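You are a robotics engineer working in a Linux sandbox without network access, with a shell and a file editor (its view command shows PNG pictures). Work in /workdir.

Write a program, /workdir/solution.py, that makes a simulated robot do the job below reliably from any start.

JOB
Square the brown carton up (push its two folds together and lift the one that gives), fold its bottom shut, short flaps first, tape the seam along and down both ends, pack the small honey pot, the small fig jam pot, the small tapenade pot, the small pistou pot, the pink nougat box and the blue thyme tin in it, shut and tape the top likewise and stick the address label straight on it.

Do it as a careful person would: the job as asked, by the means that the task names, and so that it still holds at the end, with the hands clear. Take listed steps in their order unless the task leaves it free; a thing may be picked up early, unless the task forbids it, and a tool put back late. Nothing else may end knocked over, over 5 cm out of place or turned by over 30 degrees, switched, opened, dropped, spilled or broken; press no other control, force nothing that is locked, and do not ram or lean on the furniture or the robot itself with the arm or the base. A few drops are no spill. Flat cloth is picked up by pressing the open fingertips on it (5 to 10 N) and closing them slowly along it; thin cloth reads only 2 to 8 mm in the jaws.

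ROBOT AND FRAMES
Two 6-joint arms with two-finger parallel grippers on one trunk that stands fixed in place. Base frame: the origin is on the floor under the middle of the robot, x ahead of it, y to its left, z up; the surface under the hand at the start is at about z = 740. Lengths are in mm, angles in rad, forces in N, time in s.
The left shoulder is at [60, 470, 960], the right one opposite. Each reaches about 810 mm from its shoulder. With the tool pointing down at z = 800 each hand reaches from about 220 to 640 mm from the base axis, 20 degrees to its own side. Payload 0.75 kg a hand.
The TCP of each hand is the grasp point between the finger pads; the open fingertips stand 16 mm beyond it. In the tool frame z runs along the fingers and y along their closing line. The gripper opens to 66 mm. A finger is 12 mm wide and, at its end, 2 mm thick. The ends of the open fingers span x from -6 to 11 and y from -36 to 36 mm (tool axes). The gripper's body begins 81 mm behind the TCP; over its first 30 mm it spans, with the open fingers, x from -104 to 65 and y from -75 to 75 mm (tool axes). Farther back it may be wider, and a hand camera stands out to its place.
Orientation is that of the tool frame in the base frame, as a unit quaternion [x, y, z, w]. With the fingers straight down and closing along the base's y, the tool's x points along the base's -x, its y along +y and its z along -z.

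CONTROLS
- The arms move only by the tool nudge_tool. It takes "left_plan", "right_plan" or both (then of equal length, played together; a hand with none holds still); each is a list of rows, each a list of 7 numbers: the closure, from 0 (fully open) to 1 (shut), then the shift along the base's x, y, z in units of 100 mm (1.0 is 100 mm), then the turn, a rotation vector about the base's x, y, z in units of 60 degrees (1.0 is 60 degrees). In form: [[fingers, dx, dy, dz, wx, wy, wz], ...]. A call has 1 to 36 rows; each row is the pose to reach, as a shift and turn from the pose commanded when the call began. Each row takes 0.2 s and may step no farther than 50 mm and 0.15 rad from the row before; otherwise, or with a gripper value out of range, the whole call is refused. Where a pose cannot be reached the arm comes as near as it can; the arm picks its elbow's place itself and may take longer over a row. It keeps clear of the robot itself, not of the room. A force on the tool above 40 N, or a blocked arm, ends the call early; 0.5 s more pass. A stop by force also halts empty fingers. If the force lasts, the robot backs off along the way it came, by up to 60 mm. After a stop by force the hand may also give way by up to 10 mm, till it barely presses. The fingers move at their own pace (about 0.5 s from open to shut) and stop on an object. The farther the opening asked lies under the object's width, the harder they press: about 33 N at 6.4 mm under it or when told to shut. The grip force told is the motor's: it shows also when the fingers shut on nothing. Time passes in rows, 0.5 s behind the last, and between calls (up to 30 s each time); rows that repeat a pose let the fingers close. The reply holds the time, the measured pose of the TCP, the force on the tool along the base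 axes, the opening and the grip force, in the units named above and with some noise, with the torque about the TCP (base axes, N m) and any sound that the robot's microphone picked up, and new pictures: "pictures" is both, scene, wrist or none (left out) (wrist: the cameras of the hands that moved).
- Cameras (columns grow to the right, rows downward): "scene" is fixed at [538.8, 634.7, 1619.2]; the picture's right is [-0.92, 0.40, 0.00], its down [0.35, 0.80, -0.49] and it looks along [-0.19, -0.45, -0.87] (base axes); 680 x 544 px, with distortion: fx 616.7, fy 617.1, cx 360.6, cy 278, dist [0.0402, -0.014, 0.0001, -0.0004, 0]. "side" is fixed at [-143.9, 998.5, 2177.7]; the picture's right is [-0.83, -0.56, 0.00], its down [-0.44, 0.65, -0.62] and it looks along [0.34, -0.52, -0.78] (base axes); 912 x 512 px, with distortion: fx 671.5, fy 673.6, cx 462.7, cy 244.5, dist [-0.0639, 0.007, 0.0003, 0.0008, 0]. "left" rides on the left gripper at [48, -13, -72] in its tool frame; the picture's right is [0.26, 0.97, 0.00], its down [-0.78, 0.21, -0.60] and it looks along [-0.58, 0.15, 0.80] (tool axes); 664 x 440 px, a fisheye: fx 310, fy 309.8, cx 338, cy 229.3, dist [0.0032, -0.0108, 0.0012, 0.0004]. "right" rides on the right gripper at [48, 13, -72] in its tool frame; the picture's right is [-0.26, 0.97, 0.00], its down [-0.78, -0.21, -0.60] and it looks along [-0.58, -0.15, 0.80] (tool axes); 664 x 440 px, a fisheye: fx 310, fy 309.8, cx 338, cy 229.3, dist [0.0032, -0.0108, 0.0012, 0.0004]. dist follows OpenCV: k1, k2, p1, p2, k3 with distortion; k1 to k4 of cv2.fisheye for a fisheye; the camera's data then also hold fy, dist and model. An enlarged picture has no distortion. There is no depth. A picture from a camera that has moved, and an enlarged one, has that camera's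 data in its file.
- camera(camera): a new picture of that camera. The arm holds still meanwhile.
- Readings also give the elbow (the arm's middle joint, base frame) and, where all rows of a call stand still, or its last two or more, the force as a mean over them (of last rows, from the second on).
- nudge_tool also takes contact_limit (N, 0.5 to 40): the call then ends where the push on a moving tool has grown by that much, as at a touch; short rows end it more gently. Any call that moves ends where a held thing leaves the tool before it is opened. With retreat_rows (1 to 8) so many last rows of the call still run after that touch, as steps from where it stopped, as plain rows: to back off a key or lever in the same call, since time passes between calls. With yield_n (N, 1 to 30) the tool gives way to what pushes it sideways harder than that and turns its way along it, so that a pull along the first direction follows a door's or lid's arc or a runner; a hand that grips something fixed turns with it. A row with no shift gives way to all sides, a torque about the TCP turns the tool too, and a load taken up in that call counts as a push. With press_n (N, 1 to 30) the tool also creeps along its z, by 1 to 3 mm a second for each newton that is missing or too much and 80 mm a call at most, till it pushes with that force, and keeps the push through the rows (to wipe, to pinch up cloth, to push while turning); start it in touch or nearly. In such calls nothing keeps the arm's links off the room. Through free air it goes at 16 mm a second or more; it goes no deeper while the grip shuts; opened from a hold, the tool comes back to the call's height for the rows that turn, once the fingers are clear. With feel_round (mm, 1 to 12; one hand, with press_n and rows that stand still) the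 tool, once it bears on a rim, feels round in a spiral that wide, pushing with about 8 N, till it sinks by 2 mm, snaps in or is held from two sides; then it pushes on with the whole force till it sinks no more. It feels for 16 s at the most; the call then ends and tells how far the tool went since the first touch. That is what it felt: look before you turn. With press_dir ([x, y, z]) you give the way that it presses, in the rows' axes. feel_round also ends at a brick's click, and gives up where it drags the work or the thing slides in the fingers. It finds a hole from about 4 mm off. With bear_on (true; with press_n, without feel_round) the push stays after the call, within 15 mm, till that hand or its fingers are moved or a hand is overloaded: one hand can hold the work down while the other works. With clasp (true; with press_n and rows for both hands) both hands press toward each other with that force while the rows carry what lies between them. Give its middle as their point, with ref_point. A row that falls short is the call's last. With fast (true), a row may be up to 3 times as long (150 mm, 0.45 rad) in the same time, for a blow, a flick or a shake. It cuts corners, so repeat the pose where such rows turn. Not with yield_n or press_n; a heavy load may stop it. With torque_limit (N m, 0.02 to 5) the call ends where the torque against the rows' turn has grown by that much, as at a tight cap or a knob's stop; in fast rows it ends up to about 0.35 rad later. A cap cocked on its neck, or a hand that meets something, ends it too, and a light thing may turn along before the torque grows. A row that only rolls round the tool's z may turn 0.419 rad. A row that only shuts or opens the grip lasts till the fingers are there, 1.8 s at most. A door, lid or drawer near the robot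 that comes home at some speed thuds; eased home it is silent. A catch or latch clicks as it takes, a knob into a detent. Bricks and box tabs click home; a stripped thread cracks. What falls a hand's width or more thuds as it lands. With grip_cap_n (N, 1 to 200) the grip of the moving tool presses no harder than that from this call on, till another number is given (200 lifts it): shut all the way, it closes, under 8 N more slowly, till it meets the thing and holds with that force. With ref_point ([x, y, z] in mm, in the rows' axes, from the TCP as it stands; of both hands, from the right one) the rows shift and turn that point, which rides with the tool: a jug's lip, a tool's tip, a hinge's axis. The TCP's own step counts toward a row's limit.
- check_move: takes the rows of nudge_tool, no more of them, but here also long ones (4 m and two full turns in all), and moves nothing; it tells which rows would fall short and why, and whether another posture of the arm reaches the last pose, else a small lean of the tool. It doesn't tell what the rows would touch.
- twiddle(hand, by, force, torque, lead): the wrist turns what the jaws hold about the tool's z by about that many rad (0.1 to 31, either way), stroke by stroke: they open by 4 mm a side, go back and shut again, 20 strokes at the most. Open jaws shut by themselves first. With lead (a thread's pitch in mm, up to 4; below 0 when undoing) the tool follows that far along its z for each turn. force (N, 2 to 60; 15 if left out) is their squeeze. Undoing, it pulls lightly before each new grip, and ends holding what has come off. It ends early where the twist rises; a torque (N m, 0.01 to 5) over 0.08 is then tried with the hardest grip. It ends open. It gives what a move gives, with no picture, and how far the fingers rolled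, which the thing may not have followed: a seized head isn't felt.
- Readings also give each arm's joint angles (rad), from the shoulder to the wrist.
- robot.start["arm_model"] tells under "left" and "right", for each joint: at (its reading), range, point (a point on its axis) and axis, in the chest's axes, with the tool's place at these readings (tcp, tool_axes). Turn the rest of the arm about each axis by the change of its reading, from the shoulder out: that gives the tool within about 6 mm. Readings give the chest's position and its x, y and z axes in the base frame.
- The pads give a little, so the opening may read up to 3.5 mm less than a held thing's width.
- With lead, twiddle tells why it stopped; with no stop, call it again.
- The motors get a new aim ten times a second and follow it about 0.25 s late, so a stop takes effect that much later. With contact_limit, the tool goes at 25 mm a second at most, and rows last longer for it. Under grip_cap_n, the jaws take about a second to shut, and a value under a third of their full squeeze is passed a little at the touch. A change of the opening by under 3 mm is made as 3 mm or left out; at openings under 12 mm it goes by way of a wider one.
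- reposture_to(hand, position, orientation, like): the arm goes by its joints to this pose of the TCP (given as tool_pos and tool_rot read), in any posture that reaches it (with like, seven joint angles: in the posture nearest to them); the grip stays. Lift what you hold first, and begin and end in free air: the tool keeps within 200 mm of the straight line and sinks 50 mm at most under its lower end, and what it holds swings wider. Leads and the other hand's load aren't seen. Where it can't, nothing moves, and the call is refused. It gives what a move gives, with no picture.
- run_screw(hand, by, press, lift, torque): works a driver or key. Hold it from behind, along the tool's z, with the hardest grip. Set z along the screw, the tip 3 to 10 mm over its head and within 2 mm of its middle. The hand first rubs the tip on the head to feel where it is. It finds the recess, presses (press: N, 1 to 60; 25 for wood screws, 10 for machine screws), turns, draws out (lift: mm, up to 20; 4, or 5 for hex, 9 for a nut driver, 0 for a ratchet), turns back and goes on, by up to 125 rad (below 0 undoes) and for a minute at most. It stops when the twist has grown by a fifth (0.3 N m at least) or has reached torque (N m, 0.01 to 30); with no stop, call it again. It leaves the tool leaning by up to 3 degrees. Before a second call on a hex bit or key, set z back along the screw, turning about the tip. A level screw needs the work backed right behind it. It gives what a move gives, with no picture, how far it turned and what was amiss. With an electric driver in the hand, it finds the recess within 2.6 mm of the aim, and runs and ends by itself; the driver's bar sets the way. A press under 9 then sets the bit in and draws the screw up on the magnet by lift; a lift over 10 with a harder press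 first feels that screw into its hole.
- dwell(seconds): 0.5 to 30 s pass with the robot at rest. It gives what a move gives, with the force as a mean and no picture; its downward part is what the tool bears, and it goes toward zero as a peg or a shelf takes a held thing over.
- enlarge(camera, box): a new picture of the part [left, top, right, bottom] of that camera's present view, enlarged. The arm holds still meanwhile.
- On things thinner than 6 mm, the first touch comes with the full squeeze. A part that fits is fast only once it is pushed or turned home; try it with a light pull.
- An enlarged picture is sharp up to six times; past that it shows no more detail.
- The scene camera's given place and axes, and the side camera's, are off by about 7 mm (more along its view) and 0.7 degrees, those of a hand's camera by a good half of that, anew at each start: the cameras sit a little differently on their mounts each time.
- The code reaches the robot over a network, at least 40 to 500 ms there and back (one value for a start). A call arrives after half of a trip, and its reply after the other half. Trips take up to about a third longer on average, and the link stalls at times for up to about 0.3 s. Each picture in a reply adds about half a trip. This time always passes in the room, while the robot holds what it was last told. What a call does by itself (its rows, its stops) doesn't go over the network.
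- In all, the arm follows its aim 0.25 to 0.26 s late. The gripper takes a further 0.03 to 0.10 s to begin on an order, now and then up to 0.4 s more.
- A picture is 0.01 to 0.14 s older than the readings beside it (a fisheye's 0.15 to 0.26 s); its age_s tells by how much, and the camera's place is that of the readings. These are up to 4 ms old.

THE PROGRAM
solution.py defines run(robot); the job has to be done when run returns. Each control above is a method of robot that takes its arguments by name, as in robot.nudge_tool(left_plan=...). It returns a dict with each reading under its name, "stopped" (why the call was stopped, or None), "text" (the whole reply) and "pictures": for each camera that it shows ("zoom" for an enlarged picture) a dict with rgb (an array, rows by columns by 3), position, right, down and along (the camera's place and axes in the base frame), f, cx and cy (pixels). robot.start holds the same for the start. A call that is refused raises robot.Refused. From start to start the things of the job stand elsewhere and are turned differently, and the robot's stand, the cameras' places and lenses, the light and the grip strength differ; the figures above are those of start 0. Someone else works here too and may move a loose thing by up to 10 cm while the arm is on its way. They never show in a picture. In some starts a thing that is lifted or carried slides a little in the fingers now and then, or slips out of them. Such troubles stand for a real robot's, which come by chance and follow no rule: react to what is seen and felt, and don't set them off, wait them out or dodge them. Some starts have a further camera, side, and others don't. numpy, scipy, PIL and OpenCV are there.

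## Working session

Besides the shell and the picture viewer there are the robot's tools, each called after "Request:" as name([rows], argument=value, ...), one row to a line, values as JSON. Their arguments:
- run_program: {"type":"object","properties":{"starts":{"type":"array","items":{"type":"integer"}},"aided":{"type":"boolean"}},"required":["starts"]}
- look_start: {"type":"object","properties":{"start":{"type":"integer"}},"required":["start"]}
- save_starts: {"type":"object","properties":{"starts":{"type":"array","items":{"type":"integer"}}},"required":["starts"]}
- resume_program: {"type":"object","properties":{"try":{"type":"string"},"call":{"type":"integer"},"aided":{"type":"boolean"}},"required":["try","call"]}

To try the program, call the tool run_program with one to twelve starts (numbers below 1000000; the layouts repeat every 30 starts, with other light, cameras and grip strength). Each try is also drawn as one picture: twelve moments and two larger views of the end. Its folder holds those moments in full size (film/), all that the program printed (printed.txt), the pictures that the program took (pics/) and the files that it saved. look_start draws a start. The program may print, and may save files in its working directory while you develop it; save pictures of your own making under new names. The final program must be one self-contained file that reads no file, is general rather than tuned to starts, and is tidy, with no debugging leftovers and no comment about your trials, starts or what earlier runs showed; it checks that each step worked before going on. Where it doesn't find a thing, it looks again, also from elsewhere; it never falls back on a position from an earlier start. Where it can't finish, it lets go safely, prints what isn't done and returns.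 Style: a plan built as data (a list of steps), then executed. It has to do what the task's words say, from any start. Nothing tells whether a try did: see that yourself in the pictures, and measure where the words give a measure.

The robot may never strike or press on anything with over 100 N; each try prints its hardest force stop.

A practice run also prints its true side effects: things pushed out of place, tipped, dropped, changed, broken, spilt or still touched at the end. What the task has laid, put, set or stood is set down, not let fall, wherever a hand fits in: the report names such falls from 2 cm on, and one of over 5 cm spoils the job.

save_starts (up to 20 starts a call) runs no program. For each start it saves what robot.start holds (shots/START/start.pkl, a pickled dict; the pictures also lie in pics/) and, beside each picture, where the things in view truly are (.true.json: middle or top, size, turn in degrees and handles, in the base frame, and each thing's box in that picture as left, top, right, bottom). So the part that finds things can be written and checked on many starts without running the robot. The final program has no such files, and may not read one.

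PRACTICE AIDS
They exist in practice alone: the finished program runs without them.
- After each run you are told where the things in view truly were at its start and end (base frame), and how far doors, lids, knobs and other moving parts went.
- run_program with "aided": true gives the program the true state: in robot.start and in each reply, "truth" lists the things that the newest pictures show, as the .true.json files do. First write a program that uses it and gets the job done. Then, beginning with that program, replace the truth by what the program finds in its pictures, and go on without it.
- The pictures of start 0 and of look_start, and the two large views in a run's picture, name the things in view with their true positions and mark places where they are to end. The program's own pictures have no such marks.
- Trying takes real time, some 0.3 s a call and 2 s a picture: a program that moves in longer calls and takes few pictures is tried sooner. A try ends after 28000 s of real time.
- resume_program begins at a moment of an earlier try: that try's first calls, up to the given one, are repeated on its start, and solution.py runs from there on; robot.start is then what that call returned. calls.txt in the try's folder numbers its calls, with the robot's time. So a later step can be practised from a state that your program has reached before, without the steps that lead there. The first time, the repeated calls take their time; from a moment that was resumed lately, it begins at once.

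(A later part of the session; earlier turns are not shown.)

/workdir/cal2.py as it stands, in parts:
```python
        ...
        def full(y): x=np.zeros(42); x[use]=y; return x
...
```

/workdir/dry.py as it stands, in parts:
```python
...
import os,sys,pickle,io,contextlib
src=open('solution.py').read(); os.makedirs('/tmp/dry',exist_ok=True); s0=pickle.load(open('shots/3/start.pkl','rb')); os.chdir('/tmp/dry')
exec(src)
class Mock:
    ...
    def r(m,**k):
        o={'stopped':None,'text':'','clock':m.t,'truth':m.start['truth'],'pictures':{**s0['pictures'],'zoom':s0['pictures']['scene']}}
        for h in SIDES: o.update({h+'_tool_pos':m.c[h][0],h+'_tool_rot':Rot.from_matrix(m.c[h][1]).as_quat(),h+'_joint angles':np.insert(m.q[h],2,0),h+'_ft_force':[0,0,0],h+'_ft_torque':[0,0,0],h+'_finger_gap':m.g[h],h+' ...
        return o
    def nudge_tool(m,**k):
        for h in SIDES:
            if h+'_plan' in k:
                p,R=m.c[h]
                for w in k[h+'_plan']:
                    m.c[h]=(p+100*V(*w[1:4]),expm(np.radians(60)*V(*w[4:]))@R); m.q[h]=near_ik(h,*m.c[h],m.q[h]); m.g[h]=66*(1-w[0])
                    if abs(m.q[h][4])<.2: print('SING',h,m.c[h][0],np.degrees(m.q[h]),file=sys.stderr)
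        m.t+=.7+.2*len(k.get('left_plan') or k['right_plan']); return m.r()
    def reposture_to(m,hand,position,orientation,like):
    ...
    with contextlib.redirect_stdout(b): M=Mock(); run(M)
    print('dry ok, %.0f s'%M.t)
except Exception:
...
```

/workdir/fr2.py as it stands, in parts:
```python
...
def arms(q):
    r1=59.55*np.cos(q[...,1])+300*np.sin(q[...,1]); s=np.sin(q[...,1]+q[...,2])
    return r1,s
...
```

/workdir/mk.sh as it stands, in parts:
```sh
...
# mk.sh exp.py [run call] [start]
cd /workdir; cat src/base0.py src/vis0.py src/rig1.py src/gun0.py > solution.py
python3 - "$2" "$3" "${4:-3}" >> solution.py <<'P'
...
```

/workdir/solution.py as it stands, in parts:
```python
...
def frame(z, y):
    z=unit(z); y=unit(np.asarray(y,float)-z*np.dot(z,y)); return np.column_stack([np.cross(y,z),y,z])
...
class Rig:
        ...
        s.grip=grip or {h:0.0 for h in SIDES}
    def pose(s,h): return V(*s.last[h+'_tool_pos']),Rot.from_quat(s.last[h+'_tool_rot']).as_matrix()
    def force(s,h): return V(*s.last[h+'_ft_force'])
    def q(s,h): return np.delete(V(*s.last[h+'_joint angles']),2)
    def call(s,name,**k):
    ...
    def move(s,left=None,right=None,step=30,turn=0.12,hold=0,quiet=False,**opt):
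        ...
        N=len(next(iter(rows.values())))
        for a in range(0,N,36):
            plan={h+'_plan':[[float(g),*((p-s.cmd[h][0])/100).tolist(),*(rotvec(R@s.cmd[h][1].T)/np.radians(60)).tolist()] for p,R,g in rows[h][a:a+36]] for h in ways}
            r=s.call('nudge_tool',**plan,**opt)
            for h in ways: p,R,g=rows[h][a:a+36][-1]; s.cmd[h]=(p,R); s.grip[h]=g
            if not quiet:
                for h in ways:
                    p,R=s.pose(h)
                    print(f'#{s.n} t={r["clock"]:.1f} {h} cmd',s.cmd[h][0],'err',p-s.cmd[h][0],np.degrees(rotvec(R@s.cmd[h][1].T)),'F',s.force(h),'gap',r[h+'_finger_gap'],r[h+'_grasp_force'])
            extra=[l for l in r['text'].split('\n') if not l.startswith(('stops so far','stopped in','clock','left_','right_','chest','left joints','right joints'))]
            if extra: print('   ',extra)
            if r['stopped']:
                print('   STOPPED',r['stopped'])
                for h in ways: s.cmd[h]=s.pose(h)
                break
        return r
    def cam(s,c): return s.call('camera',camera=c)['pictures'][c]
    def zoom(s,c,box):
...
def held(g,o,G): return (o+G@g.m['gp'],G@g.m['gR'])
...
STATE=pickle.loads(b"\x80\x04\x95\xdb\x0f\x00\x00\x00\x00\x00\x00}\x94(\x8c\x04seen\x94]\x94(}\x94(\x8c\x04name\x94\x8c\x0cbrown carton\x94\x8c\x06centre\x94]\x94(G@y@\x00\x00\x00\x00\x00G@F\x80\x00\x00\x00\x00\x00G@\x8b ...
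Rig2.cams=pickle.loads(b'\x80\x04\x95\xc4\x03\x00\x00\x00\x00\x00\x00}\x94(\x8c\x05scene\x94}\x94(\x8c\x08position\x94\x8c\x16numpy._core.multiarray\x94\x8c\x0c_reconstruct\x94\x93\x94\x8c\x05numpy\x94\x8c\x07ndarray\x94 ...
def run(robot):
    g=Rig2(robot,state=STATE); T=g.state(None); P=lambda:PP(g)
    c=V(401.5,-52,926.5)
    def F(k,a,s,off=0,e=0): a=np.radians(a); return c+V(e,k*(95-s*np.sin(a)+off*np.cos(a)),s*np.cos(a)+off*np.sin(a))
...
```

View /workdir/runs/041_start3/film.png

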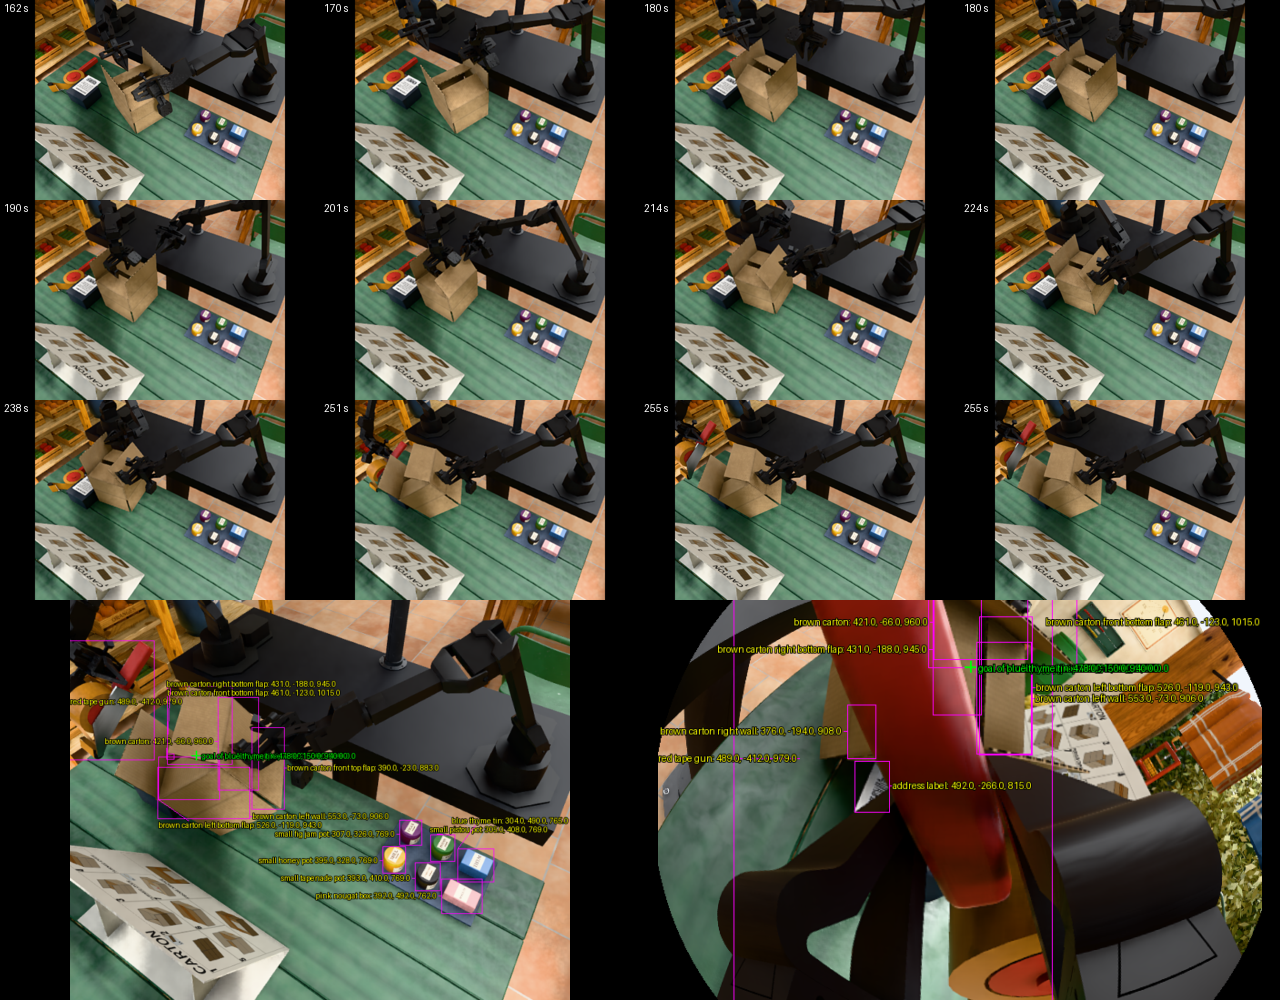

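```bash
cd /workdir && mkdir -p lib && cat > lib/a_geo.py <<'E'
import cv2
import numpy as np
from scipy.optimize import least_squares
from scipy.sparse.csgraph import dijkstra
from scipy.spatial.transform import Rotation

# ---------------------------------------------------------------- geometry (mm, degrees)

X, Y, Z = np.eye(3)
EYE3 = np.eye(3)
HANDS = ('left', 'right')
SIDE = {'left': 1, 'right': -1}
OTHER = {'left': 'right', 'right': 'left'}
TABLE = 740.0


class Trouble(Exception):
    """A step did not work."""


def vec(*a):
    return np.array(a, float)


def norm(v):
    return np.linalg.norm(v, axis=-1)


def unit(v):
    return np.asarray(v, float) / norm(v)[..., None]


def sin(deg):
    return np.sin(np.radians(deg))


def cos(deg):
    return np.cos(np.radians(deg))


def wrap(deg, period=360):
    return (deg + period / 2) % period - period / 2


def heading(v):
    return np.degrees(np.arctan2(v[1], v[0]))


def expm(w):
    return Rotation.from_rotvec(w).as_matrix()


def logm(R):
    return Rotation.from_matrix(R).as_rotvec()


def rot(axis, deg):
    return expm(unit(axis) * np.radians(deg))


def aim(z, x):
    """Tool axes with the fingers along z and the hand camera's side toward x."""
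    z = unit(z)
    x = unit(x - z * np.dot(z, x))
    return np.column_stack([x, np.cross(z, x), z])


def tip_at(p, R, grip=None, tip=(0, 0, 16)):
    """The waypoint that puts a point of the tool (the fingertips' middle) at p."""
    return p - R @ vec(*tip), R, grip


def box(lo, hi, origin=np.zeros(3), R=EYE3):
    """A box as (middle, axes, half sizes), from two corners in the frame (origin, R)."""
    lo, hi = vec(*lo), vec(*hi)
    return origin + R @ (lo + hi) / 2, R, abs(hi - lo) / 2


def box_distance(points, b):
    d = np.abs((points - b[0]) @ b[1]) - b[2]
    return norm(np.maximum(d, 0)) + np.minimum(d.max(-1), 0)


def box_skin(b, step=26):
    """Points all over a box's faces."""
    axes = [np.linspace(-1, 1, int(np.ceil(2 * h / step)) + 1) for h in b[2]]
    g = np.stack(np.meshgrid(*axes), -1).reshape(-1, 3)
    return b[0] + (g[abs(g).max(1) == 1] * b[2]) @ b[1].T

E
cat > lib/b_arm.py <<'E'

# ---------------------------------------------------------------- the arm (joints in rad)

LIMITS = np.array([[-3.054, 3.054], [-1.815, 1.2217], [0.035, 3.106], [-3.054, 3.054], [-1.8326, 2.199], [-3.054, 3.054]])
UPPER, FORE, HAND = vec(59.55, 0, 300), 300.0, 199.7
# The soft joints: sag per N m of the arm's own weight and of a load, and the width of their friction band.
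SAG = np.radians([0, .179, .177, .63, .43, 1])
GIVE = np.radians([.47, .216, .252, .73, 1.55, 5.5])
BAND, BAND_PER_NM = np.radians([.27, .158, .325, .138, .08, .28]), np.radians([0, .083, .027, 0, 0, 0])


def hinge(axis, a):
    c, s, R = np.cos(a), np.sin(a), np.zeros(np.shape(a) + (3, 3))
    i, j = (axis + 1) % 3, (axis + 2) % 3
    R[..., axis, axis], R[..., i, i], R[..., j, j], R[..., j, i], R[..., i, j] = 1, c, c, s, -s
    return R


def hand_boxes(side, gap):
    """The gripper in its tool frame."""
    parts = {'rail': box((-17, -76, -73), (19, 76, -102)), 'slide': box((-36, -76, -90), (30, 76, -102)),
             'eye': box((40, -13 * side - 12, -72), (64, -13 * side + 12, -94)), 'wrist': box((-32, -40, -102), (38, 40, -225)),
             'bulge': box((-112, -25, -95), (-78, 25, -139)), 'stem': box((-78, -20, -112), (-32, 20, -139))}
    for s in (-1, 1):
        for k, (z0, z1, x0, x1, y1) in enumerate(((16, 6, -4, 10, 4), (6, -10, -9, 14, 10), (-10, -30, -16, 19, 17), (-30, -73, -26, 27, 25))):
            parts[f'finger{s}{k}'] = box((x0, s * (gap / 2 + 1.3 * k), z0), (x1, s * (gap / 2 + y1), z1))
    return parts


class Arm:
    """One arm's kinematics, and how its true pose differs from the pose that it reads."""

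    def __init__(self, name):
        self.name, self.side = name, SIDE[name]
        self.shoulder = vec(60, 470 * self.side, 960)
        self.signs = vec(-self.side, 1, 1, -self.side, 1, -self.side)
        self.errors = np.zeros(18)  # joint zeros (deg), base shift, base tilt (deg), camera shift, camera turn (deg)
        self.sense, self.trim = np.zeros(6), np.zeros(6)
        self.grip, self.load, self.cargo = 0.0, None, np.zeros((0, 3))
        self.q = self.command = self.goal = self.gap = None

    def links(self, q):
        """The axes of the six links, the elbow and the wrist; q may hold many postures."""
        R, frames = EYE3, []
        for k, axis in enumerate((2, 1, 1, 2, 1, 2)):
            R = R @ hinge(axis, q[..., k] * self.signs[k])
            frames.append(R)
        elbow = self.shoulder + frames[1] @ UPPER
        return frames, elbow, elbow + FORE * frames[2][..., 2]

    def read_pose(self, q):
        frames, _, wrist = self.links(q)
        return wrist + HAND * frames[5][..., 2], frames[5]

    def read_joints(self, p, R, near=None):
        """Both wrist postures for a pose as read, or the one nearer to the given joints."""
        w = p - HAND * R[:, 2] - self.shoulder
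        upper, bend = norm(UPPER), np.arctan2(UPPER[0], UPPER[2])
        c = (w @ w - upper ** 2 - FORE ** 2) / (2 * upper * FORE)
        if abs(c) > 1:
            raise Trouble(f'the {self.name} hand cannot reach {np.round(p)}')
        turn, e = np.arctan2(w[1], w[0]), np.arccos(c)
        lift = np.arctan2(np.hypot(w[0], w[1]), w[2]) - np.arctan2(FORE * np.sin(e), upper + FORE * np.cos(e)) - bend
        M = (hinge(2, turn) @ hinge(1, lift + e + bend)).T @ R
        both = [vec(turn, lift, e + bend, np.arctan2(s * M[1, 2], s * M[0, 2]), s * np.arccos(np.clip(M[2, 2], -1, 1)),
                    np.arctan2(s * M[2, 1], -s * M[2, 0])) * self.signs for s in (1, -1)]
        return both if near is None else min(both, key=lambda q: abs(q - near)[3:].sum())

    def pose(self, q=None, errors=None):
        """The true pose of the TCP."""
        e = self.errors if errors is None else errors
        p, R = self.read_pose((self.q if q is None else q) + np.radians(e[:6]))
        tilt = expm(np.radians(e[9:12]))
        return self.shoulder + (p - self.shoulder) @ tilt.T + e[6:9], tilt @ R

    def joints(self, p, R, near=None):
        """The joint readings at which the TCP truly has this pose."""
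        e, tilt = self.errors, expm(np.radians(self.errors[9:12]))
        return self.read_joints(self.shoulder + (p - e[6:9] - self.shoulder) @ tilt, tilt.T @ R, near) - np.radians(e[:6])

    def tip(self, point=(0, 0, 16)):
        p, R = self.pose()
        return p + R @ vec(*point)

    def lead(self, q):
        """The joint aim that brings the soft joints to rest at q."""
        F, elbow, wrist = self.links(q)
        origins = np.array([self.shoulder, self.shoulder, elbow, wrist, wrist, wrist])
        axes = np.array([f[:, k] for f, k in zip(F, (2, 1, 1, 2, 1, 2))]) * self.signs[:, None]

        def torque(kg, point, link=5):
            return np.cross(point - origins, axes)[:, 2] * 9.81e-3 * kg * (np.arange(6) <= link)

        own = (torque(.79, self.shoulder + F[1] @ vec(20, 0, 206), 1) + torque(.32, elbow + 105 * F[2][:, 2], 2)
               + torque(.41, elbow + 250 * F[2][:, 2], 3) + torque(.115, wrist + 46 * F[4][:, 2], 4)
               + torque(.55, wrist + F[5] @ vec(-12, 0, 112)))
        load = torque(self.load[0], wrist + F[5] @ (self.load[1] + HAND * Z)) if self.load else 0
        return q - SAG * own - GIVE * load + (BAND + BAND_PER_NM * abs(own + load)) * self.sense - self.trim

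    def boxes(self, q=None):
        """The arm as an obstacle."""
        q = self.q if q is None else q
        p, R = self.pose(q)
        F, elbow, _ = self.links(q)
        parts = [(p + R @ c, R, half) for c, _, half in hand_boxes(self.side, 66 * (1 - self.grip)).values()]
        if len(self.cargo):
            parts.append(box(self.cargo.min(0), self.cargo.max(0), p, R))
        return parts + [box((-30, -42, -30), (30, 42, 325), elbow, F[2]), box((-30, -50, 0), (85, 50, 330), self.shoulder, F[1])]

    def skin(self, q, gap=None):
        """Points all over the hand, its cargo and the forearm, for each posture of q."""
        gap = 66 * (1 - self.grip) if gap is None else gap
        hand = np.vstack([box_skin(b) for b in hand_boxes(self.side, gap).values()] + [self.cargo])
        p, R = self.pose(q)
        F, elbow, _ = self.links(q)
        fore = box_skin(box((-28, -40, 0), (28, 40, 320)), 45)
        return np.concatenate([p[:, None] + hand @ R.transpose(0, 2, 1), elbow[:, None] + fore @ F[3].transpose(0, 2, 1)], 1)

    def room(self, q, boxes, gap=None):
        """The clearance of each posture of q (rows) from each box (columns)."""
        points = self.skin(q, gap)
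        middle = points.mean(1)
        reach = norm(points - middle[:, None]).max(1)
        out = np.array([box_distance(middle, b) - reach for b in boxes]).T
        for k, b in enumerate(boxes):
            near = out[:, k] < 40
            if near.any():
                out[near, k] = box_distance(points[near], b).min(1)
        return out

    def follow(self, poses, q):
        out = []
        for w in poses:
            q = self.joints(w[0], w[1], q)
            out.append(q)
        return np.array(out)

    def posture_for(self, poses):
        """Joints for the first pose from which the others follow well inside the joints' ranges."""
        def margin(q):
            Q = self.follow(poses, q)
            ends = np.minimum(Q - LIMITS[:, 0], LIMITS[:, 1] - Q)[:, 3:].min()
            jump = abs(np.diff(Q, axis=0, prepend=Q[:1])).max()
            return min(ends, abs(Q[:, 4]).min(), 2.2 - jump, .35) - .02 * abs(q - self.q).max()
        return max(self.joints(*poses[0][:2]), key=margin)

    def route(self, goal, boxes, margin=22):
        """Postures that lead to the goal on straight joint moves, clear of the boxes."""
        ends = np.array([self.q, goal])
        own = np.minimum(margin, self.room(ends, boxes) - 2)

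        def free(a, b, first, last):
            t = np.linspace(0, 1, int(abs((b - a) * [3, 3, 3, 1.5, 1.5, 1]).max() / .12) + 3)[:, None]
            Q = a + (b - a) * t
            need = np.full((len(Q), len(boxes)), float(margin))
            p = self.pose(Q)[0]
            for k, used in ((0, first), (1, last)):
                if used:
                    need = np.minimum(need, own[k] + .12 * norm(p - p[-k])[:, None])
            return (self.room(Q, boxes) >= need).all()

        if free(*ends, True, True):
            return [goal]
        rng = np.random.default_rng(0)
        for count in (120, 400):
            t = np.clip(rng.uniform(-.3, 1.3, (count, 1)), 0, 1)
            spread = rng.uniform(.1, 1, (count, 1)) * [.45, .45, .45, .7, .7, .7]
            nodes = ends[0] + (ends[1] - ends[0]) * t + (rng.normal(size=(count, 6)) - [0, .7, 0, 0, 0, 0]) * spread
            nodes = np.clip(nodes, LIMITS[:, 0] + .1, LIMITS[:, 1] - .1)
            nodes = np.vstack([ends, nodes[self.room(nodes, boxes).min(1) > margin + 3]])
            cost, checked = norm((nodes[:, None] - nodes) * [2, 2, 2, 1, 1, 1]) ** 1.2 + .5, set()
            for _ in range(count):
                length, before = dijkstra(cost, indices=0, return_predecessors=True)
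                if np.isinf(length[1]):
                    break
                path = [1]
                while path[0]:
                    path.insert(0, before[path[0]])
                for i, j in zip(path, path[1:]):
                    if (i, j) not in checked and not free(nodes[i], nodes[j], i == 0, j == 1):
                        cost[i, j] = cost[j, i] = np.inf
                        break
                    checked.add((i, j))
                else:
                    return list(nodes[path[1:]])
        raise Trouble(f'no free way for the {self.name} arm')

E
cat > lib/c_rig.py <<'E'

# ---------------------------------------------------------------- moving both arms

class Rig:
    """Moves the arms by their true poses. A waypoint is (position, axes[, closure]); None keeps a part as it is."""

    def __init__(self, robot):
        self.robot, self.last = robot, {}
        self.arms = {h: Arm(h) for h in HANDS}
        self.things = {'table': [box((150, -1000, 600), (1100, 1000, TABLE))],
                       'stand': [box((-200, -620, 700), (165, 620, 833)), box((-130, -45, 833), (-30, 45, 1700))],
                       'card': [box((660, -400, TABLE), (900, 500, 1100))]}
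        self.note(robot.start)
        for arm in self.arms.values():
            arm.command, arm.goal = arm.read_pose(arm.q), arm.pose()

    def note(self, reply):
        self.last.update(reply)
        for h, arm in self.arms.items():
            R = Rotation.from_quat(self.last[h + '_tool_rot']).as_matrix()
            arm.q = arm.read_joints(vec(*self.last[h + '_tool_pos']), R, np.delete(self.last[h + '_joint angles'], 2))
            arm.gap = self.last[h + '_finger_gap']

    def call(self, name, **args):
        reply = getattr(self.robot, name)(**args)
        self.note(reply)
        return reply

    def obstacles(self, hand):
        return [b for boxes in self.things.values() for b in boxes] + self.arms[OTHER[hand]].boxes()

    def travel(self, hand, *poses):
        """Go round everything to the first pose, in a posture that suits the others too."""
        arm = self.arms[hand]
        arm.sense[:], arm.trim[:] = 0, 0
        way = arm.route(arm.posture_for(poses), self.obstacles(hand))
        while way:
            p = arm.pose(np.linspace(arm.q, way[0], 15))[0]
            if norm(p - np.linspace(p[0], p[-1], 15)).max() > 130 or p[:, 2].min() < min(p[0, 2], p[-1, 2]) - 30:
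                way.insert(0, (arm.q + way[0]) / 2)
                continue
            q = arm.lead(way.pop(0))
            arm.command = p, R = arm.read_pose(q)
            reply = self.call('reposture_to', hand=hand, position=p.tolist(),
                              orientation=Rotation.from_matrix(R).as_quat().tolist(), like=np.insert(q, 2, 0).tolist())
            if reply['stopped']:
                arm.command, arm.goal = arm.read_pose(arm.q), arm.pose()
                raise Trouble(f'the {hand} arm was stopped: {reply["stopped"]}')
        arm.goal = poses[0][:2]

    def rows(self, ways, step, turn):
        """Cut the hands' waypoints into rows that are played together."""
        now = {h: (*self.arms[h].goal, self.arms[h].grip) for h in ways}
        rows = {h: [] for h in ways}
        for k in range(max(map(len, ways.values()))):
            to = {}
            for h, way in ways.items():
                w = (*way[min(k, len(way) - 1)], None)
                to[h] = tuple(old if new is None else new for old, new in zip(now[h], w))
            turns = {h: logm(to[h][1] @ now[h][1].T) for h in ways}
            n = int(np.ceil(max(max(norm(to[h][0] - now[h][0]) / step, np.degrees(norm(turns[h])) / turn, 1) for h in ways)))
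            for h in ways:
                rows[h] += [(now[h][0] + (to[h][0] - now[h][0]) * t, expm(turns[h] * t) @ now[h][1], to[h][2])
                            for t in np.arange(1, n + 1) / n]
            now = to
        return rows

    def go(self, step=25, turn=6, hold=0, limits=None, **ways):
        """Move through waypoints on straight lines; tells whether the hands got to the end without a stop."""
        rows = self.rows({h: w if isinstance(w, list) else [w] for h, w in ways.items()}, step, turn)
        commands = {}
        for h in ways:
            arm, commands[h] = self.arms[h], []
            rows[h] += rows[h][-1:] * hold
            q = arm.joints(*arm.goal, arm.q)
            for p, R, grip in rows[h]:
                q, old = arm.joints(p, R, q), q
                arm.sense = np.clip(arm.sense + (q - old) / np.radians(.04), -1, 1)
                commands[h].append((*arm.read_pose(arm.lead(q)), grip))
        self.watch(rows)
        for first in range(0, len(commands[h]), 36):
            plans = {}
            for h in ways:
                arm, part = self.arms[h], commands[h][first:first + 36]
                plans[h + '_plan'] = [[float(grip), *((p - arm.command[0]) / 100).tolist(),
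                                       *(logm(R @ arm.command[1].T) / np.radians(60)).tolist()] for p, R, grip in part]
            stopped = self.call('nudge_tool', **plans, **(limits or {}))['stopped']
            for h in ways:
                arm, k = self.arms[h], min(first + 36, len(rows[h])) - 1
                arm.command, arm.goal, arm.grip = commands[h][k][:2], rows[h][k][:2], rows[h][k][2]
                if stopped:
                    arm.command, arm.goal = arm.read_pose(arm.q), arm.pose()
            if stopped:
                return False
        return True

    def watch(self, rows):
        pass

    def shift(self, hand, by, grip=None, **options):
        return self.go(**{hand: (self.arms[hand].goal[0] + by, None, grip)}, **options)

    def lag(self, hand):
        """Where the TCP is, from where it was sent: a hand that meets something stays behind."""
        return self.arms[hand].pose()[0] - self.arms[hand].goal[0]

    def settle(self, *hands):
        """Take out what the hands are off their goals in free air."""
        for h in hands:
            arm = self.arms[h]
            arm.trim += .8 * (arm.q - arm.joints(*arm.goal, arm.q))
        self.go(**{h: (None, None) for h in hands})

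E
cat > lib/z_dev.py <<'E'

import pickle, time
np.set_printoptions(precision=1, suppress=True, linewidth=200)
V = vec
CAL3 = {'left': V(-.11, .74, -.38, -.08, -1.45, 8.16, -8.3, -.7, 1.0, .18, -.44, 0, 5, 2.15, 1.08, -.02, -.12, -.08),
        'right': V(.57, .99, -1.15, -1.31, 2.01, -.45, 3.8, -1.7, 1.5, .21, .13, .02, 1.6, 3.25, -.64, -.05, 0, 0)}
class Dev(Rig):
    def __init__(s, robot):
        s.n = 0; s.log = {}; s.m = {}; s.touch = ()
        Rig.__init__(s, robot)
        if STATE and 'arms' in STATE:
            for h in HANDS: s.arms[h].__dict__.update(STATE['arms'][h])
            s.things.update(STATE['things']); s.m = STATE['m']; s.n = STATE['n']; s.note({})
        else:
            for h, a in s.arms.items(): a.errors = CAL3[h].copy(); a.goal = a.pose()
            s.things.update(goods=[box((279, 303, 740), (419, 515, 790))], feeder=[box((437, -325, 740), (585, -205, 817))], gun=[box((286, -463, 740), (594, -337, 798))])
            if STATE:
                s.m = STATE['m']; s.n = STATE['n']
                for h, a in s.arms.items(): a.command = STATE['cmd'][h]; a.goal = STATE['aim'][h]; a.grip = STATE['grip'][h]; a.sense = STATE['sense'][h]; a.load = STATE['load'][h]
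    def call(s, name, **k):
        r = Rig.call(s, name, **k); s.n += 1
        extra = [l for l in r['text'].split('\n') if l and not l.startswith(('stops so far', 'stopped in', 'clock', 'left_', 'right_', 'chest', 'left joints', 'right joints'))]
        if extra and name not in ('camera', 'enlarge'): print(f'   #{s.n}', extra)
        if r['stopped']: print(f'   #{s.n} STOPPED', r['stopped'][:110])
        return r
    def save(s, name=None):
        s.log[s.n] = pickle.dumps(dict(seen=s.last.get('truth'), arms={h: a.__dict__ for h, a in s.arms.items()}, things=s.things, m=s.m, n=s.n))
        pickle.dump(s.log, open('states.pkl', 'wb'))
        if name: print('SAVED', name, s.n)
    def go(s, **k): r = Rig.go(s, **k); s.save(); return r
    def travel(s, h, *p):
        t = time.process_time(); n = s.n; Q = s.arms[h].follow(p, s.arms[h].posture_for(p)); Rig.travel(s, h, *p); s.save()
        if DRY: print('DRY travel', h, s.n - n, 'legs %.1fs' % (time.process_time() - t), np.degrees(Q[[0, -1]]).round().astype(int).tolist())
    def watch(s, rows):
        if not DRY: return
        Qs = {h: s.arms[h].follow(rows[h], s.arms[h].q) for h in rows}
        for h, Q in Qs.items():
            a = s.arms[h]; gap = 66 * (1 - rows[h][-1][2]); w = {}
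            if ((Q < LIMITS[:, 0] + .03) | (Q > LIMITS[:, 1] - .03)).any() or abs(Q[:, 4]).min() < .25 or abs(np.diff(Q, axis=0, prepend=a.q[None])).max() > .5: print('DRY LIMIT', s.n, h, np.degrees(Q[[0, -1]]).round().tolist())
            for name, bs in s.things.items():
                for k, d in enumerate(a.room(Q, bs, gap).min(0)):
                    if d < 4: w[f'{name}{k}'] = round(d)
            o = OTHER[h]; d = min(a.room(Q[k:k + 1], s.arms[o].boxes(Qs[o][k] if o in Qs else None), gap).min() for k in range(0, len(Q)))
            if d < 15: w['arm'] = round(d)
            if w: print('DRY near', s.n + 1, h, w)
    def cam(s, c): return s.call('camera', camera=c)['pictures'][c]
    def zoom(s, c, b):
        w, h = {'scene': (680, 544), 'side': (912, 512)}.get(c, (664, 440)); return s.call('enlarge', camera=c, box=[int(np.clip(x, 0, m)) for x, m in zip(b, (w, h, w, h))])['pictures']['zoom']
    def shot(s, c, p, size=200):
        pic = CAMS[c]; d = V(*p) - pic['position']; l = d @ np.array([pic['right'], pic['down'], pic['along']]).T
        u = l[:2] / l[2] * pic['f'] + (pic['cx'], pic['cy']); r = size * pic['f'] / norm(d)
        s.zoom(c, [u[0] - r, u[1] - r * .7, u[0] + r, u[1] + r * .7]); s.save()
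    def truth(s): return {t['name']: t for t in (s.last['truth']['things'] if isinstance(s.last['truth'], dict) else s.last['truth'])}
    def P(s, tag='', c=None):
        if c: s.cam(c)
        T = s.truth(); k = T.get('brown carton', {})
        print(f'#{s.n} {tag}', *[s.lag(h).round().astype(int) for h in HANDS], k.get('centre'), k.get('yaw'), k.get('tilt'), ' '.join(sorted(n.split()[3][0].upper() + n.split()[2][0] + '=%.0f' % t['now'] for n, t in T.items() if 'now' in t and 'carton' in n and len(n.split()) > 3 and abs(t['now']) > .9)).replace('.0', '')); s.save()
    def force(s, h): return V(*s.last[h + '_ft_force'])
E
cat > mk2.sh <<'E'
#!/bin/bash
# mk2.sh exp.py [run call] [start]
cd /workdir; cat lib/[a-y]_*.py lib/z_dev.py > solution.py
python3 - "$2" "$3" "${4:-3}" >> solution.py <<'P'
import sys,pickle,glob
print('DRY=False')
if not sys.argv[1]: print('STATE=None')
else:
    d=glob.glob('runs/%03d_start%s'%(int(sys.argv[1]),sys.argv[3]))[0]; n=int(sys.argv[2])
    print('STATE=pickle.loads(%r)'%pickle.load(open(d+'/states.pkl','rb'))[n])
s=pickle.load(open(f'shots/{int(sys.argv[3])%30}/start.pkl','rb'))
print('CAMS=pickle.loads(%r)'%pickle.dumps({c:{k:v for k,v in s['pictures'][c].items() if k!='rgb'} for c in('scene','side') if c in s['pictures']}))
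P
cat "$1" >> solution.py
python3 dry2.py
E
chmod +x mk2.sh; cat > dry2.py <<'E'
# dry run of solution.py on a kinematic mock
import os,sys,pickle,io,contextlib
src=open('solution.py').read(); os.makedirs('/tmp/dry',exist_ok=True); s0=pickle.load(open('shots/3/start.pkl','rb')); os.chdir('/tmp/dry')
exec(compile(src,'/workdir/solution.py','exec')); DRY=True
class Mock:
    Refused=ValueError
    def __init__(m):
        m.start=dict(s0); S=STATE or {}; m.start['truth']=S.get('seen') or []; m.t=0; m.a={h:Arm(h) for h in HANDS}
        if 'arms' in S: m.c={h:S['arms'][h]['command'] for h in HANDS}; near={h:S['arms'][h]['q'] for h in HANDS}
        elif S: m.c=dict(S['cmd']); near=S.get('joints',{h:V(0,0,0,0,1,0) for h in HANDS})
        else: m.c={h:(V(*s0[h+'_tool_pos']),Rotation.from_quat(s0[h+'_tool_rot']).as_matrix()) for h in HANDS}; near={h:V(0,0,0,0,1,0) for h in HANDS}
        m.q={h:m.a[h].read_joints(*m.c[h],near[h]) for h in HANDS}; m.g={h:66 for h in HANDS}; m.start.update(m.r())
    def r(m,**k):
        o={'stopped':None,'text':'','clock':m.t,'truth':m.start['truth'],'pictures':{**s0['pictures'],'zoom':s0['pictures']['scene']}}
        for h in HANDS:
            q=2*m.q[h]-m.a[h].lead(m.q[h]); p,R=m.a[h].read_pose(q)
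            o.update({h+'_tool_pos':p,h+'_tool_rot':Rotation.from_matrix(R).as_quat(),h+'_joint angles':np.insert(q,2,0),h+'_ft_force':[0,0,0],h+'_ft_torque':[0,0,0],h+'_finger_gap':m.g[h],h+'_grasp_force':0})
        return o
    def nudge_tool(m,**k):
        for h in HANDS:
            if h+'_plan' in k:
                p,R=m.c[h]
                for w in k[h+'_plan']:
                    c=(p+100*V(*w[1:4]),expm(np.radians(60)*V(*w[4:]))@R)
                    if norm(c[0]-m.c[h][0])>50 or norm(logm(c[1]@m.c[h][1].T))>.15: print('DRY REFUSED row too long',h,c[0])
                    m.c[h]=c; m.q[h]=m.a[h].read_joints(*m.c[h],m.q[h]); m.g[h]=66*(1-w[0])
        m.t+=.7+.2*len(k.get('left_plan') or k['right_plan']); return m.r()
    def reposture_to(m,hand,position,orientation,like):
        m.c[hand]=(V(*position),Rotation.from_quat(orientation).as_matrix()); m.q[hand]=m.a[hand].read_joints(*m.c[hand],np.delete(like,2)); m.t+=3; return m.r()
    def __getattr__(m,n): return lambda **k:m.r()
b=io.StringIO()
try:
    with contextlib.redirect_stdout(b): M=Mock(); run(M)
    print('dry ok, %.0f s'%M.t)
except Exception:
    import traceback; print(traceback.format_exc()[-900:])
print('\n'.join(l[l.find('DRY')+4:][:170] for l in b.getvalue().split('\n') if 'DRY' in l)[:4500])
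E
cat > lib/d_things.py <<'E'

# ---------------------------------------------------------------- the carton and the tape gun

LONG, WIDE, FLAP, CARD = 105.0, 95.0, 96.0, 3.5  # half length and half width between the creases, flap length, card
RIM, SHORT_RIM = 45.5, 42.0  # creases of the long and the short flaps, from the walls' middle


def flap_axes(name, angle):
    """A flap of the upper end in the carton's frame: middle of its crease, and axes (along the crease, along the flap, outward)."""
    out = {'far': X, 'near': -X, 'left': Y, 'right': -Y}[name]
    crease = out * (LONG if out[0] else WIDE) + Z * (SHORT_RIM if out[0] else RIM)
    along, face = Z * cos(angle) - out * sin(angle), out * cos(angle) + Z * sin(angle)
    return crease, np.column_stack([np.cross(along, face), along, face])


class Carton:
    """The squared carton: the middle of its walls, its axes (x along the seam, z to the end that is worked on), its flaps' angles."""

    def __init__(self, middle, axes, upper=(0, 0, 0, 0), lower=0):
        self.middle, self.axes, self.lower = middle, axes, lower
        self.flaps = dict(zip(('far', 'near', 'left', 'right'), upper))

    def at(self, *p):
        return self.middle + self.axes @ vec(*p)

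    def flap(self, name, angle=None):
        crease, axes = flap_axes(name, self.flaps[name] if angle is None else angle)
        return self.at(*crease), self.axes @ axes

    def boxes(self):
        down = RIM + (CARD if self.lower else FLAP)
        parts = [box((-LONG - 2, -WIDE - 2, -down), (LONG + 2, WIDE + 2, RIM), self.middle, self.axes)]
        for name in self.flaps:
            half = (WIDE if name in ('far', 'near') else LONG) - 4
            parts.append(box((-half, 0, -2), (half, FLAP, 2), *self.flap(name)))
        return parts


# The gun's frame: origin in the roller's middle, x from the handle to the roller, y to the blade's side, z up as it lies.
GUN_BOXES = [box((-162, 3, -25), (-52, 113, 29)), box((-295, 21, -16), (-167, 46, 16)), box((-178, 10, -29), (-60, 66, -26)),
             box((-60, -8, -29), (12, 27, 25))]
GUN_HOLD = vec(-188, 33.5, -5)
_ring = np.array([[cos(a), sin(a), 0] for a in range(0, 360, 10)])
GUN_RIM = np.vstack([_ring * 55 + vec(-107, 58, w) for w in (-25, 25)] + [_ring * 12 + w * Z for w in (-27, 25)]
                    + [[(-178, 74, -29), (-178, 18, -29), (-10, -4, -29), (-12, 25.5, 25), (-12, 25.5, -27)]]
                    + [[(-295, v, w) for v in (21, 46) for w in (-16, 16)]])
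DOWN = aim(-Z, -X)

E
cat > exp/e21.py <<'E'
def gun(g):
    t=g.truth().get('red tape gun')
    if t:
        p,R=g.arms['right'].pose(); print('    gun',t['centre'],t['yaw'],t['tilt'],'handle',R.T@(V(*t['handles'][0])-p),'centre',R.T@(V(*t['centre'])-p),'F',g.force('right'),g.arms['right'].gap)
    for n,t in g.truth().items():
        if 'tape' in n and 'tapen' not in n and 'gun' not in n: print('   ',t)
def run(robot):
    g=Dev(robot); P=g.P
    k=Carton(V(401.5,-52,881),EYE3,(66,66,0,0)); c=k.at(0,0,RIM)
    def upd(**f): k.flaps.update(f); g.things['carton']=k.boxes()
    upd()
    RH=aim(-Z,-Y)
    H=lambda z,y=-22: tip_at(c+V(0,y,z),rot(X,max(0,z-100)*.5)@RH,0)
    g.travel('right',H(120),H(0)); g.go(right=[H(100),H(60)]); g.go(right=H(-10),step=10); P(); upd(far=96,near=96)
    R0=aim(sin(75)*X-cos(75)*Z,Z)
    def Rp(h,a,back=0,grip=1):
        o,A=k.flap(h,a); R=rot(X,a*SIDE[h])@R0; return tip_at(o+70*A[:,1]-66*X-back*R[:,2],R,grip)
    g.travel('left',Rp('left',0,65),*[Rp('left',a) for a in(0,40,78)])
    g.go(left=[Rp('left',0,55,.5),Rp('left',0,0,.5)]); g.go(left=Rp('left',0),hold=2)
    g.go(left=[Rp('left',a) for a in(15,30,45,60,85)],step=10); P()
    g.go(left=[Rp('left',a) for a in(60,42)],step=10); g.go(left=Rp('left',42,0,.6),hold=2); upd(left=40); g.go(left=Rp('left',42,65,.6)); P()
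    RL=aim(-sin(60)*Y-cos(60)*Z,Z)
    L=lambda y,z,x=15: tip_at(c+V(x,y,z),RL,0)
    g.travel('left',L(130,110),L(60,70),L(-15,0))
    g.go(right=[H(5,-22),H(100,-22),H(120,-22)]); P()
    g.travel('right',Rp('right',0,65),*[Rp('right',a) for a in(0,40,78)])
    g.go(right=[Rp('right',0,55,.5),Rp('right',0,0,.5)]); g.go(right=Rp('right',0),hold=2); P()
    g.go(right=[Rp('right',a) for a in(15,30,45,60,82)],step=10); P(); upd(right=80)
    g.go(left=[L(75,90),L(50,62)]); P('','scene')
    g.go(left=[L(20,45),L(-15,26)],step=10); P()
    g.go(left=L(-15,12),step=8); P()
    g.go(right=Rp('right',80,0,.85),hold=2); g.go(right=Rp('right',80,65,.85)); P()
    for z in (0,-10): g.go(left=L(-15,z),step=5,hold=1); P()
    upd(left=90,right=90,far=90,near=90)
    g.shot('scene',c,170); g.m['k']=k.__dict__; g.save('shut')
    o=V(581.5,-450.5,769); held=lambda o,G,grip=None:(o+G@GUN_HOLD,G@DOWN,grip)
    p,R,_=held(o,EYE3); g.travel('right',(p+90*Z,R),(p,R)); g.things.pop('gun')
    g.go(right=[(p+50*Z,R,.3),(p,R,.3)],step=15); g.go(right=(p,R,1),hold=3); gun(g)
    a=g.arms['right']; a.cargo=(np.vstack([box_skin(b) for b in GUN_BOXES])-GUN_HOLD)@DOWN
    def W(th,ph,yaw,dz=0,dy=0):
        G=rot(Z,yaw)@rot(Y,ph)@rot(X,th); z=740-(GUN_RIM@G.T)[:,2].min()+dz
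        return held(V(o[0]-10,o[1]+dy,z),G)
    g.go(right=[W(8,3,0),W(16,6,0),W(30,10,-3),W(45,15,-6),W(60,22,-10),W(70,30,-14)],step=10,turn=4)
    a.load=(.4,V(-75,15,5))
    g.go(right=W(75,35,-14,100),step=10,hold=2); P('','scene'); gun(g); g.save('gun')
E
./mk2.sh exp/e21.py 40 93
```

```text
dry ok, 86 s
travel right 1 legs 0.0s [[46, 29, 48, 8, 94, -42], [49, 35, 61, 1, 83, -40]]
near 96 right {'carton0': -10, 'carton1': -1, 'carton2': -1}
travel left 2 legs 0.2s [[88, 21, 98, -77, 82, -70], [82, 55, 59, -84, 96, -151]]
near 100 left {'carton3': -2}
near 101 left {'carton0': -12, 'carton2': -1, 'carton3': -1}
near 102 left {'carton0': -6, 'carton2': 0}
travel left 4 legs 3.0s [[29, 14, 94, -114, -55, -101], [44, 38, 77, -108, -40, -102]]
travel right 2 legs 0.2s [[89, 5, 124, -77, 79, -52], [81, 38, 96, -82, 91, -124]]
near 113 right {'carton4': -2}
near 114 right {'carton0': -8, 'carton2': -1, 'carton4': -1}
near 115 left {'carton3': 3}
near 117 left {'carton3': -2}
near 118 left {'carton3': 2, 'carton4': -1}
near 119 right {'carton0': -11, 'carton2': -2, 'carton4': 3}
near 120 right {'carton0': -3, 'carton2': -1, 'carton4': 3}
near 121 left {'carton0': -3, 'carton1': 4, 'carton3': -2, 'carton4': -1}
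near 122 left {'carton0': -13, 'carton1': -2, 'carton2': -2, 'carton3': -2, 'carton4': 0}
travel right 4 legs 1.1s [[9, 8, 123, 1, 48, 10], [9, 22, 125, 1, 31, 10]]
near 130 right {'table0': -2}
```

```bash
cd /workdir && sed -i 's/-66\*X-back/-78*X-back/; s/(15,30,45,60,85)/(15,30,45,60,82)/' exp/e21.py && ./mk2.sh exp/e21.py 40 93 | head -3
```

```text
dry ok, 80 s
travel right 1 legs 0.0s [[46, 29, 48, 8, 94, -42], [49, 35, 61, 1, 83, -40]]
near 96 right {'carton0': -10, 'carton1': -1, 'carton2': -1}
```

Request:
resume_program(try="runs/040_start3", call=93, aided=true)

```text
start 3: the program ran to its end; ended at 271 s after 37 calls; force stops 0; side effects: pc carton back bottom is still touched; pc gun is still touched; pc carton front bottom is still touched; picture: runs/042_start3/film.png
truly, at the start (base frame, mm): brown carton middle [440.0, 125.0, 742.0], turned -90.0 degrees; small honey pot middle [395.0, 328.0, 769.0], turned -179.0 degrees; brown carton inside top [400.0, 125.0, 838.0], turned -90.0 degrees; small fig jam pot middle [307.0, 326.0, 769.0], turned -179.0 degrees; small tapenade pot middle [393.0, 410.0, 769.0], turned -179.0 degrees; small pistou pot middle [305.0, 408.0, 769.0], turned -179.0 degrees; pink nougat box middle [392.0, 492.0, 762.0], turned -179.0 degrees; blue thyme tin middle [304.0, 490.0, 765.0], turned -179.0 degrees; address label middle [492.0, -265.0, 815.0], turned -90.0 degrees; brown carton back bottom flap middle [346.0, -65.0, 752.0], turned to 0.0 degrees (shut 90.0, open 0.0); brown carton back wall middle [440.0, -65.0, 752.0], turned to 178.0 degrees (shut 90.0, open 0.0); brown carton left bottom flap middle [350.0, 135.0, 749.0], turned to 0.0 degrees (shut 90.0, open 0.0); brown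 carton front bottom flap middle [346.0, 125.0, 742.0], turned to 0.0 degrees (shut 90.0, open 0.0); brown carton left wall middle [440.0, 135.0, 749.0], turned to 2.0 degrees (shut 90.0, open 0.0); preserves board middle [349.0, 409.0, 744.0], turned -179.0 degrees; brown carton back top flap middle [534.0, -65.0, 752.0], turned to 0.0 degrees (shut 90.0, open 0.0)
truly, at the end (base frame, mm): brown carton middle [404.0, 49.0, 881.0], turned 179.0 degrees; small honey pot middle [395.0, 328.0, 769.0], turned -179.0 degrees; brown carton inside top [403.0, -48.0, 921.0], turned 179.0 degrees; small fig jam pot middle [307.0, 326.0, 769.0], turned -179.0 degrees; small tapenade pot middle [393.0, 410.0, 769.0], turned -179.0 degrees; small pistou pot middle [305.0, 408.0, 769.0], turned -179.0 degrees; pink nougat box middle [392.0, 492.0, 762.0], turned -179.0 degrees; blue thyme tin middle [304.0, 490.0, 765.0], turned -179.0 degrees; address label middle [492.0, -265.0, 815.0], turned -90.0 degrees; brown carton left bottom flap middle [459.0, -47.0, 923.0], turned to 90.0 degrees (shut 90.0, open 0.0); brown carton back bottom flap middle [397.0, -97.0, 927.0], turned to 90.2 degrees (shut 90.0, open 0.0); brown carton front bottom flap middle [404.0, 1.0, 929.0], turned to 87.9 degrees (shut 90.0, open 0.0); red tape gun middle [491.0, -414.0, 979.0], turned -13.0 degrees; brown carton right bottom flap middle [342.0, -48.0, 923.0], turned to 90.0 degrees (shut 90.0, open 0.0); brown carton left wall middle [507.0, -50.0, 881.0], turned to 88.3 degrees (shut 90.0, open 0.0); brown carton back wall middle [396.0, -145.0, 881.0], turned to 91.7 degrees (shut 90.0, open 0.0)
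truly, parts that move: brown carton back bottom flap turns from 90 (shut) to 0 (open) degrees: 0 at the start, -0.9 to 90.2 on the way, 90.2 at the end; brown carton back wall turns from 90 (shut) to 0 (open) degrees: 178 at the start, 91.5 to 178 on the way, 91.7 at the end; brown carton left bottom flap turns from 90 (shut) to 0 (open) degrees: 0 at the start, 0 to 96 on the way, 90 at the end; brown carton front bottom flap turns from 90 (shut) to 0 (open) degrees: 0 at the start, -0.6 to 88 on the way, 87.9 at the end; brown carton left wall turns from 90 (shut) to 0 (open) degrees: 2 at the start, 2 to 88.5 on the way, 88.3 at the end; brown carton back top flap turns from 90 (shut) to 0 (open) degrees: 0 at the start, 0 to 1 on the way, 0.8 at the end; brown carton right bottom flap turns from 90 (shut) to 0 (open) degrees: 66.5 at the start, 66.5 to 95.8 on the way, 90 at the end; brown carton right wall turns from 90 (shut) to 0 (open) degrees: 88 at the start, 88 to 88.5 on the way, 88.3 at the end
#96  [-1  0  1] [1 0 5] [404.0, 45.0, 881.0] -180.0 90 Bl=92 Br=92 Wb=92 Wl=88 Wr=88
#101  [2 1 2] [1 0 3] [405.0, 44.0, 881.0] -180.0 90 Bf=80 Bl=94 Br=94 Wb=92 Wl=88 Wr=88
#104  [-2  0  0] [1 0 2] [404.0, 44.0, 881.0] -180.0 90 Bf=40 Bl=95 Br=95 Wb=92 Wl=88 Wr=88
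#109  [ 1 -3 -2] [1 0 2] [404.0, 43.0, 881.0] -180.0 90 Bf=38 Bl=89 Br=84 Wb=92 Wl=88 Wr=88
#113  [ 0 -2 -2] [2 1 0] [405.0, 44.0, 882.0] 180.0 90 Bf=38 Bl=89 Br=84 Wb=92 Wr=88
#114  [ 0 -2 -2] [0 1 6] [404.0, 47.0, 882.0] 179.0 90 Bb=78 Bf=30 Bl=89 Br=89 Wb=92 Wr=88
#116  [0 1 1] [0 1 6] [404.0, 48.0, 882.0] 179.0 90 Bb=78 Bf=40 Bl=89 Br=89 Wb=92 Wr=88
#117  [5 3 4] [0 1 5] [404.0, 47.0, 882.0] 179.0 90 Bb=78 Bf=72 Bl=89 Br=89 Wb=92 Wl=88 Wr=88
#118  [ 4  0 10] [0 1 5] [404.0, 48.0, 882.0] 179.0 90 Bb=78 Bf=76 Bl=89 Br=90 Wb=92 Wl=88 Wr=88
#120  [ 5  0 10] [-2  2  0] [404.0, 48.0, 881.0] 179.0 90 Bb=77 Bf=76 Bl=90 Br=90 Wb=92 Wl=88 Wr=88
#121  [ 4 -1 13] [-2  2  0] [404.0, 49.0, 881.0] 179.0 90 Bb=82 Bf=81 Bl=90 Br=90 Wb=92 Wl=88 Wr=88
#122  [ 4 -2 13] [-2  2  0] [404.0, 49.0, 881.0] 179.0 90 Bb=90 Bf=87 Bl=90 Br=90 Wb=92 Wl=88 Wr=88
SAVED shut 123
    gun [440.0, -400.0, 769.0] 0.0 0 handle [44.2 -0.3 -5.9] centre [-48.8  17.6  -6.5] F [-1.4  0.7  2. ] 21.8
#130  [ 2 -2 13] [-2  0  0] [404.0, 49.0, 881.0] 179.0 90 Bb=90 Bf=88 Bl=90 Br=90 Wb=92 Wl=88
    gun [491.0, -414.0, 979.0] -13.0 78 handle [45.2  1.2 -4.1] centre [-48.6  18.7  -2.4] F [ -1.4   0.9 -10. ] 21.8
SAVED gun 130
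```

```bash
cd /workdir; cat > exp/h.py <<'E'
def gun(g):
    t=g.truth().get('red tape gun')
    if t:
        p,R=g.arms['right'].pose(); print('    gun handle',R.T@(V(*t['handles'][0])-p),'centre',R.T@(V(*t['centre'])-p),'F',g.force('right'),g.arms['right'].gap)
    for n,t in g.truth().items():
        if 'tape' in n and 'tapen' not in n and 'gun' not in n: print('   ',t)
E
cat exp/h.py - > exp/e22.py <<'E'
def run(robot):
    g=Dev(robot)
    def P(t=''): g.P(t); gun(g)
    k=Carton(V(401.5,-48,881),rot(Z,-1),(90,90,90,90)); c=k.at(0,0,RIM); g.things['carton']=k.boxes()
    TOP=RIM+2; END=LONG+2
    def T(x,z,ph):
        G=k.axes@rot(Y,ph)@rot(X,90); return k.at(x,0,z)+G@GUN_HOLD,G@DOWN
    RL=aim(-sin(60)*Y-cos(60)*Z,Z)
    L=lambda y,z,x=15: tip_at(c+V(x,y,z),RL,0)
    g.go(right=[T(END+50,TOP+40,70),T(END+40,TOP-50,95)],step=20,turn=4); g.settle('right'); P('free')
    g.go(right=T(END+14,TOP-50,95),step=8,hold=1); P()
    g.go(right=T(END+3,TOP-50,95),step=4,hold=2); P('pressed'); g.shot('scene',k.at(END,0,20),110)
    g.go(right=T(END+3,TOP-30,95),step=5); P()
    g.go(right=T(END+3,TOP-5,95),step=5); P(); g.shot('scene',k.at(END,0,20),110)
    g.go(right=[T(END+4*cos(a),TOP+4*sin(a),95-a/6) for a in(0,30,60,90)],step=4); P('corner')
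    g.go(right=T(END-35,TOP+4,75),step=5); P(); g.shot('scene',k.at(END,0,20),110); g.save('ontop')
E
./mk2.sh exp/e22.py 42 130
```

```text
dry ok, 21 s
near 131 right {'card0': -16}
near 132 right {'card0': -16}
near 133 right {'card0': -9}
near 134 right {'carton0': -6}
near 136 right {'carton0': -6, 'carton1': 0}
near 137 right {'carton0': -6, 'carton1': 0, 'carton3': 2, 'carton4': 2}
near 139 right {'carton0': -6, 'carton1': 2}
near 140 right {'carton0': -8, 'carton1': -2, 'carton3': 0, 'carton4': 0, 'arm': -8}
```

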